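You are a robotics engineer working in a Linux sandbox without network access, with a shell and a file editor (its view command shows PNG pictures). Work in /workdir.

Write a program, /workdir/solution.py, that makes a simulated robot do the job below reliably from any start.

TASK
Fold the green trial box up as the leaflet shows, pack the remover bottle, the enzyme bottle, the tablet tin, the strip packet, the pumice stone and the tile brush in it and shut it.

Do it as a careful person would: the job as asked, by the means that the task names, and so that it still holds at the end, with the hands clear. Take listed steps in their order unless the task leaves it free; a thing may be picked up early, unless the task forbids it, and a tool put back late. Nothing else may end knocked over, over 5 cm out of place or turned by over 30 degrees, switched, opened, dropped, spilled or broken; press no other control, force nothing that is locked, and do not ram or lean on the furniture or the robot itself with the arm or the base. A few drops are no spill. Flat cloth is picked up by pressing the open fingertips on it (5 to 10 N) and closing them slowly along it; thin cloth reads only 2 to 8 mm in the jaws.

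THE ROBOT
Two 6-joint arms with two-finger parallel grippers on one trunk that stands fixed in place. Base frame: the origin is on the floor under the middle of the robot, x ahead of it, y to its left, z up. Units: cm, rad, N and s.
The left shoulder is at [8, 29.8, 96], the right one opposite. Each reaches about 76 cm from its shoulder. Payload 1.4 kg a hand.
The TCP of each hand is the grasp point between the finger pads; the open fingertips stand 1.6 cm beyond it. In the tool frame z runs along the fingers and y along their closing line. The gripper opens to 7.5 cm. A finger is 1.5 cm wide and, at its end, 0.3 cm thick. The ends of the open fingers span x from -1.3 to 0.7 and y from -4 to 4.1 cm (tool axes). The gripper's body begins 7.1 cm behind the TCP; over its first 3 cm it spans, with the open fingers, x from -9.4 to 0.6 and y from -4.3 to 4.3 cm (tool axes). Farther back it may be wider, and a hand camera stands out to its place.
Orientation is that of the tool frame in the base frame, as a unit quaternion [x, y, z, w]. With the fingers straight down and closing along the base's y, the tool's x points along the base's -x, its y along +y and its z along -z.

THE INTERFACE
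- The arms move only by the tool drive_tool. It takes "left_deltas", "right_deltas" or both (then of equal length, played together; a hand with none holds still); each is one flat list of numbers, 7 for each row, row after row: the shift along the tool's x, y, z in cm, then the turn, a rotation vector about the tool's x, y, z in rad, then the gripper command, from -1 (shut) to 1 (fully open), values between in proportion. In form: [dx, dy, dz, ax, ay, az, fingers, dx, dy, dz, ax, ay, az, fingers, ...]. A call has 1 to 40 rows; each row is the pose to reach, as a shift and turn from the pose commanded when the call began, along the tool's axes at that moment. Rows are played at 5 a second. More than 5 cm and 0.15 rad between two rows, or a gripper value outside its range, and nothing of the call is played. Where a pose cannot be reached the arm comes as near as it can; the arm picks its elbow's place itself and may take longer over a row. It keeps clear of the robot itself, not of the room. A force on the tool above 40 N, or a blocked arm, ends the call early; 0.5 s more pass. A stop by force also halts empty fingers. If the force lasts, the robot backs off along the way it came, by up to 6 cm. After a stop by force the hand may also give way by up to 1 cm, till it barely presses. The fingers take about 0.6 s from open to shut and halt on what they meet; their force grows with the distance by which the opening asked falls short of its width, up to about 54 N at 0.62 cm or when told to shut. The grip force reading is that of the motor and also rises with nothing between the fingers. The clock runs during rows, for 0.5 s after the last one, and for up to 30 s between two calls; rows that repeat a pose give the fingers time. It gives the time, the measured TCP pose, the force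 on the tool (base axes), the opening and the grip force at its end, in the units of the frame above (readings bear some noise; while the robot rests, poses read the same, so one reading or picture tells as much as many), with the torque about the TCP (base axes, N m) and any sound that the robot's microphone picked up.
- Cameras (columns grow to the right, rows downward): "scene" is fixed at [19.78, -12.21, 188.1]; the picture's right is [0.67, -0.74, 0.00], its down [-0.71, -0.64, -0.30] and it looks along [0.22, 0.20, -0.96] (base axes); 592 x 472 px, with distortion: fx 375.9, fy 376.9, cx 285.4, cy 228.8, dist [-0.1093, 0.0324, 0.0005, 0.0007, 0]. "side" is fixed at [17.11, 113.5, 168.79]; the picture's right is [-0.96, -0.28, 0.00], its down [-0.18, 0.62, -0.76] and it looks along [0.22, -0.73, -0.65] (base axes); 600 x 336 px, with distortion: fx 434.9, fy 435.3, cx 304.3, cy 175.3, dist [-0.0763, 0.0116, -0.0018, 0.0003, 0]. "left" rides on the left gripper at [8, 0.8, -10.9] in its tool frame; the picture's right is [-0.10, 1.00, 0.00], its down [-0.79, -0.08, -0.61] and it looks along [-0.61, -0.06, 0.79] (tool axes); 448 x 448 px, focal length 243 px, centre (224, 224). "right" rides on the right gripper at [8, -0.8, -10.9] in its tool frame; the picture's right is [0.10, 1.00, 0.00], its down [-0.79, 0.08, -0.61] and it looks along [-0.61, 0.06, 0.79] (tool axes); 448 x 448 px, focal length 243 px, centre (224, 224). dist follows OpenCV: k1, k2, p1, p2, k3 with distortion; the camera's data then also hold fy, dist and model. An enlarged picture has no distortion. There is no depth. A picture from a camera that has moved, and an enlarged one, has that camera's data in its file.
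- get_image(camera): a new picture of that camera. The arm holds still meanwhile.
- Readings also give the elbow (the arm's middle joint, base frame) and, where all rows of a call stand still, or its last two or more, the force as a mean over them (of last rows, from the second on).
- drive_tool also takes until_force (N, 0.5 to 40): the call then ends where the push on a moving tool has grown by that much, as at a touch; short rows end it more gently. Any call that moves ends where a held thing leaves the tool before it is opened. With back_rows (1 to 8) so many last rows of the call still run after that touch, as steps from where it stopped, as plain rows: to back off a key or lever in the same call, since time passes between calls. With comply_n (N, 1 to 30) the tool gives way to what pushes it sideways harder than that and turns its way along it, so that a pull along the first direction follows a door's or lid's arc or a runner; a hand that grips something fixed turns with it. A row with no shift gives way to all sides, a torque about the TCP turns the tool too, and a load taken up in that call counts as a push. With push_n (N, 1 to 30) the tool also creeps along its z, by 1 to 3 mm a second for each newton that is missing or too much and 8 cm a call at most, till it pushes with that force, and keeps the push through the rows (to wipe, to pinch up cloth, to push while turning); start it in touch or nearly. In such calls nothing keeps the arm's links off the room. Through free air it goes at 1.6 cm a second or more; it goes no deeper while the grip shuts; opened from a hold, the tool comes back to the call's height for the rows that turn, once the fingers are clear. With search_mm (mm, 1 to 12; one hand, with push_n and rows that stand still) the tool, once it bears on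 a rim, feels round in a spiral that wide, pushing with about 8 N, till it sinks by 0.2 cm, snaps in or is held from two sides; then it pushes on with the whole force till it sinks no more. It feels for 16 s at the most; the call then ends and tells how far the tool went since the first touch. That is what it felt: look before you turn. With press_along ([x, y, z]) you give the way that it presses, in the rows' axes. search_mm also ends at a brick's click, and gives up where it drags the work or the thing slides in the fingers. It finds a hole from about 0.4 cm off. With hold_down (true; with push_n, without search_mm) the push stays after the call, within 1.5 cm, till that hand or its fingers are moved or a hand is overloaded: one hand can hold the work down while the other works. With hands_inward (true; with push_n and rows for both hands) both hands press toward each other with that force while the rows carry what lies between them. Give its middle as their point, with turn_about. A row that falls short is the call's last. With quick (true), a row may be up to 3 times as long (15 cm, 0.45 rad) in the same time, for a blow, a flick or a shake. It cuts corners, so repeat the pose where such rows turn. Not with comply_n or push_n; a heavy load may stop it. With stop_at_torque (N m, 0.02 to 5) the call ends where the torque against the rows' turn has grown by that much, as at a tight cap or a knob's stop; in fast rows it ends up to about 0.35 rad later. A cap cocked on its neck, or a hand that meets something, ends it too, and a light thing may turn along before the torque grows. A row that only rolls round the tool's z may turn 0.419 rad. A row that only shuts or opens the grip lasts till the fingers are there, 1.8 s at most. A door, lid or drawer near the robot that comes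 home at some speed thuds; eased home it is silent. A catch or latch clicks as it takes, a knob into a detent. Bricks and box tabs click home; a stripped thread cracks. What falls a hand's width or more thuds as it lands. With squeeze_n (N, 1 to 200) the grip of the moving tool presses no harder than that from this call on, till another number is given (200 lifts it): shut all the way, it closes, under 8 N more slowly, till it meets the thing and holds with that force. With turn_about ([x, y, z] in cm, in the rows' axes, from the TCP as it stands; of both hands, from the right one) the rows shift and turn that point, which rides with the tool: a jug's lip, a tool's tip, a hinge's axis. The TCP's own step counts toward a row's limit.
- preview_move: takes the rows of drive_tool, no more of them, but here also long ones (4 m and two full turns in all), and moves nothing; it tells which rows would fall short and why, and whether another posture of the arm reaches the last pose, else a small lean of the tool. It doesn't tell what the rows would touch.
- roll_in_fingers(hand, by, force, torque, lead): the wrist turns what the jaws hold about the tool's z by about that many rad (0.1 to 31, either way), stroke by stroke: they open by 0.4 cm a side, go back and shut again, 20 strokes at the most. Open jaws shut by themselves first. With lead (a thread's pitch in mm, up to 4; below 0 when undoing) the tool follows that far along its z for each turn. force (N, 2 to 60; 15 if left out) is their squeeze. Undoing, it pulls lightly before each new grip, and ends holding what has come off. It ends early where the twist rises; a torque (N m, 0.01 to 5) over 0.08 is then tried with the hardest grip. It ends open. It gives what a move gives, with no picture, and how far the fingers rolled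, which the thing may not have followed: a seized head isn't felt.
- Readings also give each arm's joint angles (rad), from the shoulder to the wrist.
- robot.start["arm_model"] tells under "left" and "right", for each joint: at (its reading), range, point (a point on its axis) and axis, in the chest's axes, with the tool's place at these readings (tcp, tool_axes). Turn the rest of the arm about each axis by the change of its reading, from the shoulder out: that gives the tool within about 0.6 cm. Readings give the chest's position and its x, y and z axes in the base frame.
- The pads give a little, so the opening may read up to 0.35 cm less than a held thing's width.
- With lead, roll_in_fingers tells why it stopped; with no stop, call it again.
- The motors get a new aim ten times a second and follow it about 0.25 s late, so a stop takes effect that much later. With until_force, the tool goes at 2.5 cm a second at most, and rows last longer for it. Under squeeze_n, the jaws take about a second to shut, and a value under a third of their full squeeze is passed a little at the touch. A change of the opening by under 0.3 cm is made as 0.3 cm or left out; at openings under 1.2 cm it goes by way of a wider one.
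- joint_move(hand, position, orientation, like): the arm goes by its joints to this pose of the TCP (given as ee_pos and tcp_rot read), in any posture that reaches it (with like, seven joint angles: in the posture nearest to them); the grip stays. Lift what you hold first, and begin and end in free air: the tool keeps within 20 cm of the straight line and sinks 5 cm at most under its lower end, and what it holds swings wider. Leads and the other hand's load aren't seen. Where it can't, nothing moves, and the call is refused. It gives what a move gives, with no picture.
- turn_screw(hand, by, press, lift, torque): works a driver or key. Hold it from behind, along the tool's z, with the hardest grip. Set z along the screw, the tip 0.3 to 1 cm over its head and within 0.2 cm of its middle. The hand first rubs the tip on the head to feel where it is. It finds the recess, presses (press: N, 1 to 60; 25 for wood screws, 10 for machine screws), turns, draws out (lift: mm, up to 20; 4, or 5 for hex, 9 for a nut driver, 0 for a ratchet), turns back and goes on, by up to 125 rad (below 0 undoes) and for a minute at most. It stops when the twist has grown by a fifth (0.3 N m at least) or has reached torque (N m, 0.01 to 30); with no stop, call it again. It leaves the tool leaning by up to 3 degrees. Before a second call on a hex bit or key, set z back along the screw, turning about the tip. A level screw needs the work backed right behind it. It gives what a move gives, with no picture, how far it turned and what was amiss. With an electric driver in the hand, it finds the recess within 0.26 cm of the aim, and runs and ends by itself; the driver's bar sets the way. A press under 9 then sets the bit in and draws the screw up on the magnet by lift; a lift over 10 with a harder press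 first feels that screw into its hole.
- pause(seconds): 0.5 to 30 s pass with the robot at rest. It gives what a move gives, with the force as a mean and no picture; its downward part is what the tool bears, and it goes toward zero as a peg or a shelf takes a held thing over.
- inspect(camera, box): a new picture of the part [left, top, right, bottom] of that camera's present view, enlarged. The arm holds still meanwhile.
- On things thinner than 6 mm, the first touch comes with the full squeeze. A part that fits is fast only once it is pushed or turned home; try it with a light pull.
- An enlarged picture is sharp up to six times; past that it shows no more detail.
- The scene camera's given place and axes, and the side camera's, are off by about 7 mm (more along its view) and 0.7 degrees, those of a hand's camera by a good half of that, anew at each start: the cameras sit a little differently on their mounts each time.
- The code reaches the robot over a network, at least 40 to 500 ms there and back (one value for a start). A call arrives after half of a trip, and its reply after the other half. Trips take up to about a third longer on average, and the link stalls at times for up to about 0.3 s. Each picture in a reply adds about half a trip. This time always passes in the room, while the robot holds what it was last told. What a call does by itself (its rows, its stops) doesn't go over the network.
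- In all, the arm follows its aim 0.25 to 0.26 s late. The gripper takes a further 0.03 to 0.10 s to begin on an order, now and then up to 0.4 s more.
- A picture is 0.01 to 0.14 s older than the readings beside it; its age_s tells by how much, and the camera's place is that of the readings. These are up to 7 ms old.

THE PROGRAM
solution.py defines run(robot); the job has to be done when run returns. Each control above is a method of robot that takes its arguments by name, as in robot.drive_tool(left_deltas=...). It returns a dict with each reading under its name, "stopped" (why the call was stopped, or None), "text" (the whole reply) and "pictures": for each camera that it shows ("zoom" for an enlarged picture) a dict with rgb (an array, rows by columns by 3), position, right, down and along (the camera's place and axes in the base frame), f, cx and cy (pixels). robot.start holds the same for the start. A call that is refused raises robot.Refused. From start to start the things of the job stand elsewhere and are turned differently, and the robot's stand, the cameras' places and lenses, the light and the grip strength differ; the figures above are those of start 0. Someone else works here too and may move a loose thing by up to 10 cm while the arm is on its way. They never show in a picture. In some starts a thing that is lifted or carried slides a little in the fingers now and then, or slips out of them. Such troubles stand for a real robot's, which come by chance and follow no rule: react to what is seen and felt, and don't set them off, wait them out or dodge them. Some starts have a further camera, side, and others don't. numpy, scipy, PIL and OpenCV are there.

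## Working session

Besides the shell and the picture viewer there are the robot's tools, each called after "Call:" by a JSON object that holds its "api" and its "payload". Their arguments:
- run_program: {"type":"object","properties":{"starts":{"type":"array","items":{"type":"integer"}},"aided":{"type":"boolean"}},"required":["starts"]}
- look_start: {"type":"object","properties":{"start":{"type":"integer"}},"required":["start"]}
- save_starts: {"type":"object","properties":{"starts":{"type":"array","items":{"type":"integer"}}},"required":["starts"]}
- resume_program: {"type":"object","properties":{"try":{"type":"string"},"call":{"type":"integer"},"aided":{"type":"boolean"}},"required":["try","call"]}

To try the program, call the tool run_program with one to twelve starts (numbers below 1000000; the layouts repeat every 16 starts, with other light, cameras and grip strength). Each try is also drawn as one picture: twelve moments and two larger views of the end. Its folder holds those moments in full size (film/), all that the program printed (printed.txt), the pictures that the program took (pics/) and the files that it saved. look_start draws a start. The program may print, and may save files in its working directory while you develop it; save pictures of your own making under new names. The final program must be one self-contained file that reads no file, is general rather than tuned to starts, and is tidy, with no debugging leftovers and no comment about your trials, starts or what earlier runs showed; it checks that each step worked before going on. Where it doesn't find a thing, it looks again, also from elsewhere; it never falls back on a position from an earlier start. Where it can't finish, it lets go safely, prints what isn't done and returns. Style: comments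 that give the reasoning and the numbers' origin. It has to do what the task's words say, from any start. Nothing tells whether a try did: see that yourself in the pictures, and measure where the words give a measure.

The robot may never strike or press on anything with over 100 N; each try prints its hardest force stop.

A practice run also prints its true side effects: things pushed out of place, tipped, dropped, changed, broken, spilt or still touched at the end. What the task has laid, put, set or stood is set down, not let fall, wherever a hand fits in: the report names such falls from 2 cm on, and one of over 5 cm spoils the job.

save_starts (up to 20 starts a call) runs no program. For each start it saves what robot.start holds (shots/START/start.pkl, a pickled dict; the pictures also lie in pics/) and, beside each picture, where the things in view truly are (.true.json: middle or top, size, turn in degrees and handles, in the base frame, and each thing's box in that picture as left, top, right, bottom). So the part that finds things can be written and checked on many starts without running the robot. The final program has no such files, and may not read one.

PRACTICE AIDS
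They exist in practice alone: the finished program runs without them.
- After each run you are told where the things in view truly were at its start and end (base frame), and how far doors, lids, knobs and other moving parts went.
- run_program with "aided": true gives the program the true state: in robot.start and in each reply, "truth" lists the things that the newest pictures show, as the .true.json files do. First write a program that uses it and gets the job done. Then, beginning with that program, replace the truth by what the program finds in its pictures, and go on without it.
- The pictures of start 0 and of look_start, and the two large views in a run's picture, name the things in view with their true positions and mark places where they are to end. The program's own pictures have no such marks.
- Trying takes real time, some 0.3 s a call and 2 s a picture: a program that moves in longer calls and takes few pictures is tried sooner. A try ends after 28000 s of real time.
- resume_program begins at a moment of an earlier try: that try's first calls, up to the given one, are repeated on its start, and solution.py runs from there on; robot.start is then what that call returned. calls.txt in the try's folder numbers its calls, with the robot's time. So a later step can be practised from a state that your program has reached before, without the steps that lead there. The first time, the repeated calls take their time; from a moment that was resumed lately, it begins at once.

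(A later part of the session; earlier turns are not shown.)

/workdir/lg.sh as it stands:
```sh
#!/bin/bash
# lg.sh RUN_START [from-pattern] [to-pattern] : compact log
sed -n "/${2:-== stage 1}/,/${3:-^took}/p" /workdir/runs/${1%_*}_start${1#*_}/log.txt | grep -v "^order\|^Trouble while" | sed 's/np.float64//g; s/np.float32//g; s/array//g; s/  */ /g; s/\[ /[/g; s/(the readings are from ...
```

```bash
cd /workdir; for r in runs/070_start*; do echo $r $(grep -c KNOB $r/log.txt) $(grep "^DONE\|^FAILED\|^EXC" $r/log.txt | cut -c1-120); grep "TROUBLE" $r/log.txt | cut -c1-110 | sed 's/^/      /'; done; W=200 ./lg.sh 070_128 | head -120
```

```text
runs/070_start128 0 FAILED 1 couldn't put the tablet tin aside ['carry_out:160', 'fold_sides:90', 'clear_way:79', 'persist:27']
      TROUBLE stopped in row 14 (right hand): the force on the tool passed its limit at 40 N (the readings are from 
      TROUBLE stopped in row 14 (right hand): the force on the tool passed its limit at 40 N (the readings are from 
      TROUBLE the hands find no room to take the tablet tin
      TROUBLE the hands find no room to take the tablet tin
      TROUBLE the hands find no room to take the tablet tin
      TROUBLE the hands find no room to take the tablet tin
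      TROUBLE again couldn't put the tablet tin aside
      TROUBLE the hands find no room to take the tablet tin
      TROUBLE the hands find no room to take the tablet tin
      TROUBLE the hands find no room to take the tablet tin
      TROUBLE the hands find no room to take the tablet tin
runs/070_start129 1 DONE
runs/070_start130 0 DONE
      TROUBLE stopped in row 7 (left hand): the force on the tool passed its limit at 40 N (the readings are from af
runs/070_start132 0 DONE
runs/070_start133 0 DONE
      TROUBLE a pose was out of reach
      TROUBLE a pose was out of reach
      TROUBLE stopped in row 6 (right hand): the force on the tool passed its limit at 40 N (the readings are from a
runs/070_start135 0 DONE
      TROUBLE stopped in row 7 (left hand): the force on the tool passed its limit at 40 N (the readings are from af
      TROUBLE stopped in row 6 (right hand): the held thing left the tool; the commanded pose is now the measured on
      TROUBLE stopped in row 6 (right hand): the held thing left the tool; the commanded pose is now the measured on
runs/070_start136 0 DONE
runs/070_start137 0 DONE
      TROUBLE stopped in row 9 (right hand): the held thing left the tool; the commanded pose is now the measured on
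      TROUBLE stopped in row 7 (left hand): the arm was blocked (hand on something outside); the commanded pose is n
runs/070_start138 0 DONE
      TROUBLE the remover bottle can't be taken
      TROUBLE stopped in row 14 (left hand): the force on the tool passed its limit at 40 N (the readings are from a
      TROUBLE stopped in row 6 (right hand): the force on the tool passed its limit at 40 N (the readings are from a
runs/070_start140 1 DONE
      TROUBLE the fingers missed the card
runs/070_start141 0 DONE
runs/070_start143 1 DONE
      TROUBLE the left arm can't reach [70.2 20.6 82. ]
STEP == stage 1 @66 t154 21:20
plan -1 [(([41.44, 8.82]), -28), (([39.67, -0.43]), 12), (([39.67, -0.43]), 3)]
STEP put the enzyme bottle aside @66 t154 21:32
aside enzyme bottle [40.75 -23.1 ] [48.44 -33. ]
PLAN take the enzyme bottle 0.0 3.9
grasp right [0. 0. -1.] [0. 0. 0.7]
 item enzyme bottle 0.87 [-0.05 0.2 ] -1
 took 4.18 [0.38 0.25 0.15] [0.41 0.24 -0. ]
 set 4.18 [-0.24 0.03 0.05] [0.19 -0.13 -0. ] [-0.18 1. 6.11]
 item enzyme bottle 0.89 [-0.2 -0. ] 2
 observe 0 ['scene', 'left'] 218 [1. 1.] [0.08 0.07] inf [-0.03 -0.11] 0.0
 [78 t214] est [41.41 8.71] -27.8 {} err None TRUE 
STEP put the pumice stone aside @78 t214 21:34
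aside pumice stone [31.11 33.22] [46.11 48. ]
PLAN take the pumice stone 0.0 4.3
grasp left [0. 0. -1.] [0. 0. 0.7]
 item pumice stone 0.95 [-0.27 0.03] 1
 took 3.36 [-0.38 0.2 -0.19] [-0.4 0.23 -0. ]
 set 3.36 [0.08 0.04 -0.31] [-0.26 0.1 -0. ] [-0.62 0.27 5.18]
 item pumice stone 0.96 [0.1 -0. ] 0
 observe 0 ['scene', 'left'] 223 [1. 1.] [0.07 0.07] inf [-0.01 0.06] 0.2
 [91 t252] est [41.4 8.77] -27.6 {} err None TRUE 
STEP fold the near side @91 t252 21:35
PLAN raise the near side -7.3 1.6
side left [-10.15 7. 0. ] [0. -1. -0.] [0.31 0. -0.95]
 hold right [6. -2. 0.] [-0.69 -0.37 -0.2 ] [5.2 -5.72 23.03]
 observe 0 ['scene', 'left'] 158 [1. 1.] [0.07 0.07] inf [-0.17 -0.04] -0.1
 [96 t272] est [41.23 8.73] -27.7 {} err None TRUE 
 down [-0.87 -0.21 0.01] level 0.0
 down [-0.58 -0.09 -0.06] level 0.01
STOP stopped in row 14 (right hand): the force on the tool passed its limit at 40 N  [] [('left', ([0.2, 0.9, 1. ]), (6.7), (9.2)), ('right', ([-0.6, -1.1, 1.2]), (6.7), (2.2))]
TROUBLE stopped in row 14 (right hand): the force on the tool passed its limit at 40 N 
realign [1. 43. -17. 19. 29. 2.]
realign [-1. -7. -3. 12. 17. 0.]
 observe 0 ['scene', 'left'] 219 [0.99 1. ] [0.08 0.08] 14.5 [0.88 0.07] -2.6
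 [108 t304] est [42.1 8.8] -30.3 {'near': 0, 'nBE': -7, 'nFE': -3} err None TRUE 
plan 1 [(([42.1, 8.8]), -30), (([44.67, -6.43]), 3), (([39.67, -0.43]), 3)]
STEP put the enzyme bottle aside @108 t304 21:42
aside enzyme bottle [48.24 -33.01] [49.1 -39. ]
PLAN take the enzyme bottle 0.0 4.0
grasp right [0. 0. -1.] [0. 0. 0.7]
 item enzyme bottle 0.0 [0.03 1.12] 27
 item enzyme bottle 0.88 [-1.5 -5.65] 0
PLAN take the enzyme bottle 0.0 5.5
grasp right [0. 0. -1.] [0. 0. 0.7]
 item enzyme bottle 0.87 [-0.15 -0.1 ] -1
 took 4.16 [0.18 -0.04 -0.03] [0.2 -0.22 -0. ]
 set 4.16 [-0.14 -0.03 -0.05] [0.16 0.04 -0. ] [0.09 -0.33 6.28]
 item enzyme bottle 0.88 [-0.1 -0. ] 0
 observe 0 ['scene', 'left'] 224 [0.99 1. ] [0.08 0.07] inf [-0.06 -0.13] 0.0
 [122 t363] est [42.05 8.67] -30.3 {} err None TRUE 
STEP fold the far side @122 t363 21:44
PLAN raise the far side -3.1 1.4
side right [10.15 0. 0. ] [-0.21 -0.74 -0.64] [-0.23 0.67 -0.71]
 hold left [-6. 6. 0.] [-0.38 0.13 0.05] [-7. 7.18 28.52]
 observe 0 ['scene', 'right'] 201 [1. 1.] [0.07 0.08] inf [-0.01 -0.15] 0.3
 [127 t378] est [42.03 8.52] -29.9 {} err None TRUE 
 down [-0.28 -0.31 -0.19] level 0.0
 observe 0 ['scene', 'right'] 209 [1. 1.] [0.07 0.08] 6.7 [-0.02 -0. ] 0.1
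 [132 t393] est [42.02 8.52] -29.9 {'far': 6} err None TRUE 
 down [-0.11 -0.26 0. ] level -0.19
 observe 0 ['scene', 'right'] 202 [1. 0.99] [0.09 0.08] 40.0 [-0.05 -0.01] -0.2
 [137 t407] est [41.97 8.51] -30.1 {'far': 52} err None TRUE 
 engaged 55 [2.31 -0.12 3.32] [3.13 -0.3 -1.14]
 sweep 78 more 0.0 [-0.04 -0.1 -0.2 ] [5.2 -1.3 -2.7]
 sweep 83 more -2.0 [-0.02 -0.11 -0.16] [4. 0.1 -2.6]
 sweep 89 more -1.0 [-0.01 -0.08 -0.24] [4.8 -1.4 -1.8]
 sweep 98 more -0.3 [0.04 -0.17 -0.32] [6.3 -1.3 -1.7]
 sweep 105 more -0.2 [0.1 -0.15 -0.35] [6.2 -1.4 0.2]
 sweep 117 more 0.2 [0.18 -0.18 -0.34] [6.1 -0.7 -0.8]
 sweep 123 more -0.2 [0.24 -0.18 -0.36] [5.5 -1.7 0.6]
 sweep 129 more 0.5 [0.21 -0.23 -0.26] [6.5 -1.1 0.8]
 overbent 12 145 [0.43 -0.47 -0.07] [4.89 -5.73 13.42]
 observe 0 ['scene', 'left', 'right'] 317 [0.99 1. 0.83] [0.07 0.07] 65.6 [-0.03 -0.02] -0.2
 [153 t442] est [41.94 8.49] -30.3 {'far': 88, 'fBE': -13, 'fFE': -24} err None TRUE 
plan -1 [(([44.67, -12.43]), 3), (([39.67, -0.43]), 3)]
STEP put the remover bottle aside @153 t442 21:48
aside remover bottle [63.3 -25.75] [48.94 -48. ]
PLAN take the remover bottle -1.0 2.7
grasp right [0.5 0. -0.87] [0. 0. 0.7]
 item remover bottle 0.92 [0.35 0.1 ] 1
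 took 4.16 [0.28 0.04 -0.08] [0.37 0.23 -0. ]
 set 4.16 [-0.1 0.08 -0.14] [0.71 -0.13 -0. ] [-3.48 -0.1 9.21]
 item remover bottle 0.88 [-0.15 -0.1 ] 0
 observe 0 ['scene', 'left'] 238 [0.96 1. ] [0.09 0.07] inf [0.04 0.09] -0.0
 [166 t504] est [41.98 8.58] -30.3 {} err None TRUE 
STEP put the enzyme bottle aside @166 t504 21:49
aside enzyme bottle [49. -39.] [36.98 -48. ]
PLAN take the enzyme bottle -0.1 1.8
grasp right [0. 0. -1.] [0. 0. 0.7]
 item enzyme bottle 0.88 [-0.1 -0.1] -1
 took 4.16 [0.59 -0.2 -0. ] [0.71 -0.24 -0. ]
 set 4.16 [0.11 -0.1 0.02] [0.09 0.36 -0. ] [-1.53 -0.34 6.27]
 item enzyme bottle 0.89 [0.15 -0. ] 0
 observe 0 ['scene', 'left'] 224 [0.95 1. ] [0.09 0.07] inf [0.01 -0.04] -0.0
 [178 t542] est [41.99 8.54] -30.3 {} err None TRUE 
STEP move the blank @178 t542 21:51
PLAN move the blank -1.2 1.5
 observe 0 ['scene', 'left', 'right'] 268 [0.99 1. 0.99] [0.06 0.06] inf [0. 0.03] -0.1
 [182 t552] est [41.99 8.57] -30.5 {} err None TRUE 
 gripped right [10.15 0. 3.4 ] 0.2
 carried [0.07 0.01 0.14]
 observe 0 ['scene', 'right'] 226 [1. 0.91] [0.07 0.08] inf [-0.15 0.23] -0.7
 [188 t567] est [44.52 -12.19] 2.3 {} err None TRUE 
STEP fold the near side @188 t567 21:52
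PLAN raise the near side -5.9 1.3
side left [-10.15 7. 0. ] [0.08 0.97 -0.25] [0.3 -0.26 -0.92]
 hold right [2. -6. 0.] [-0.97 -0.2 -0.15] [7.51 0.78 22.97]
 observe 0 ['scene', 'left'] 136 [1. 1.] [0.05 0.07] inf [0.09 -0.02] 0.3
 [193 t585] est [44.6 -12.21] 2.5 {} err None TRUE 
 down [-0.18 0.37 -0.29] level 0.0
 observe 0 ['scene', 'left'] 135 [1. 1.] [0.05 0.08] 16.1 [0.43 0.14] -2.7
 [198 t599] est [45.04 -12.07] -0.1 {'near': 0} err None TRUE 
 down [-0.22 0.24 0.04] level -0.29
 observe 0 ['scene', 'left'] 144 [1. 1.] [0.06 0.08] 24.5 [0.48 0.06] -2.5
 [203 t614] est [45.52 -12.01] -2.6 {'near': 1} err None TRUE 
 down [-0.25 0.33 0.02] level -0.25
STOP stopped in row 14 (right hand): the force on the tool passed its limit at 40 N  [] [('left', ([0. , 0.4, -0.4]), (3.3), (8.8)), ('right', ([0.8, 0.1, 0.8]), (3.3), (12.6))]
TROUBLE stopped in row 14 (right hand): the force on the tool passed its limit at 40 N 
realign [-1. -13. -33. 25. 10. 26.]
```

View /workdir/runs/070_start128/film.png

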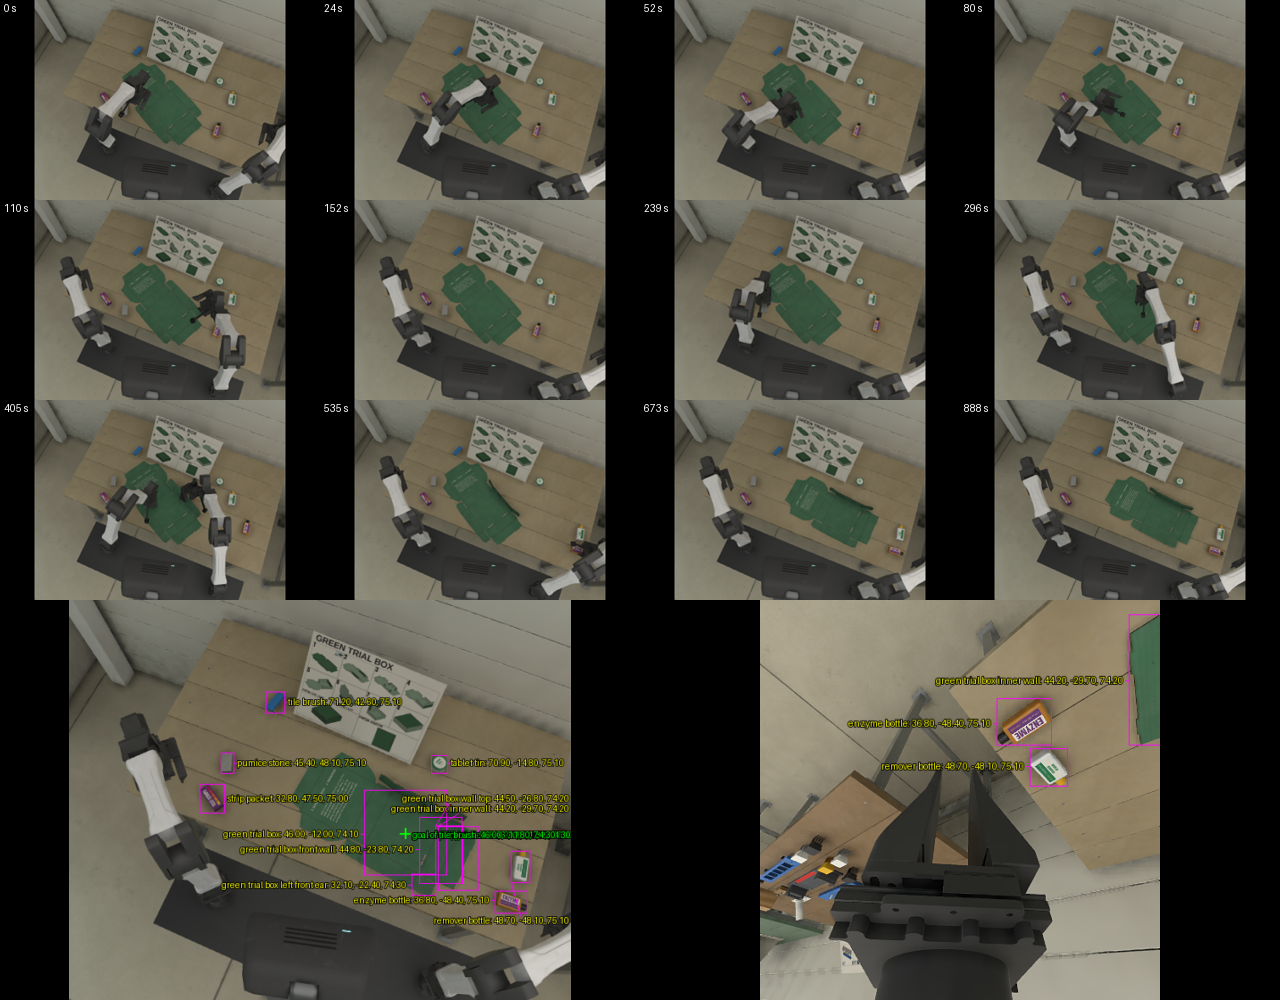

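```bash
cd /workdir && ls && wc -l *.py comments.txt
```

```text
__pycache__
an.py
bak068
bak069
body.py
build.py
cal.py
cal2.py
cal3.py
calib.py
comments.txt
core.py
dev.py
devh.py
dry.py
ed.py
final.py
fold.py
fr.py
geo.py
job.py
kin.py
lg.sh
lid.py
mont.py
ol.py
old
ov.py
pack.py
pics
rect.py
reg.py
regear.py
regitem.py
rig.py
runs
shots
show.sh
solution.py
st.py
start0
stub.py
things.py
top.py
tr.py
v
vis.py
    34 an.py
    37 body.py
    87 build.py
    22 cal.py
    39 cal2.py
    36 cal3.py
   240 calib.py
   131 core.py
   103 dev.py
   110 devh.py
    47 dry.py
     9 ed.py
  2653 final.py
   385 fold.py
    11 fr.py
    15 geo.py
   172 job.py
    43 kin.py
   241 lid.py
    13 mont.py
    20 ol.py
    17 ov.py
   241 pack.py
    14 rect.py
    20 reg.py
     8 regear.py
    16 regitem.py
   517 rig.py
     7 solution.py
    10 st.py
     5 stub.py
   119 things.py
    17 top.py
    19 tr.py
   260 vis.py
   367 comments.txt
  6085 total
```

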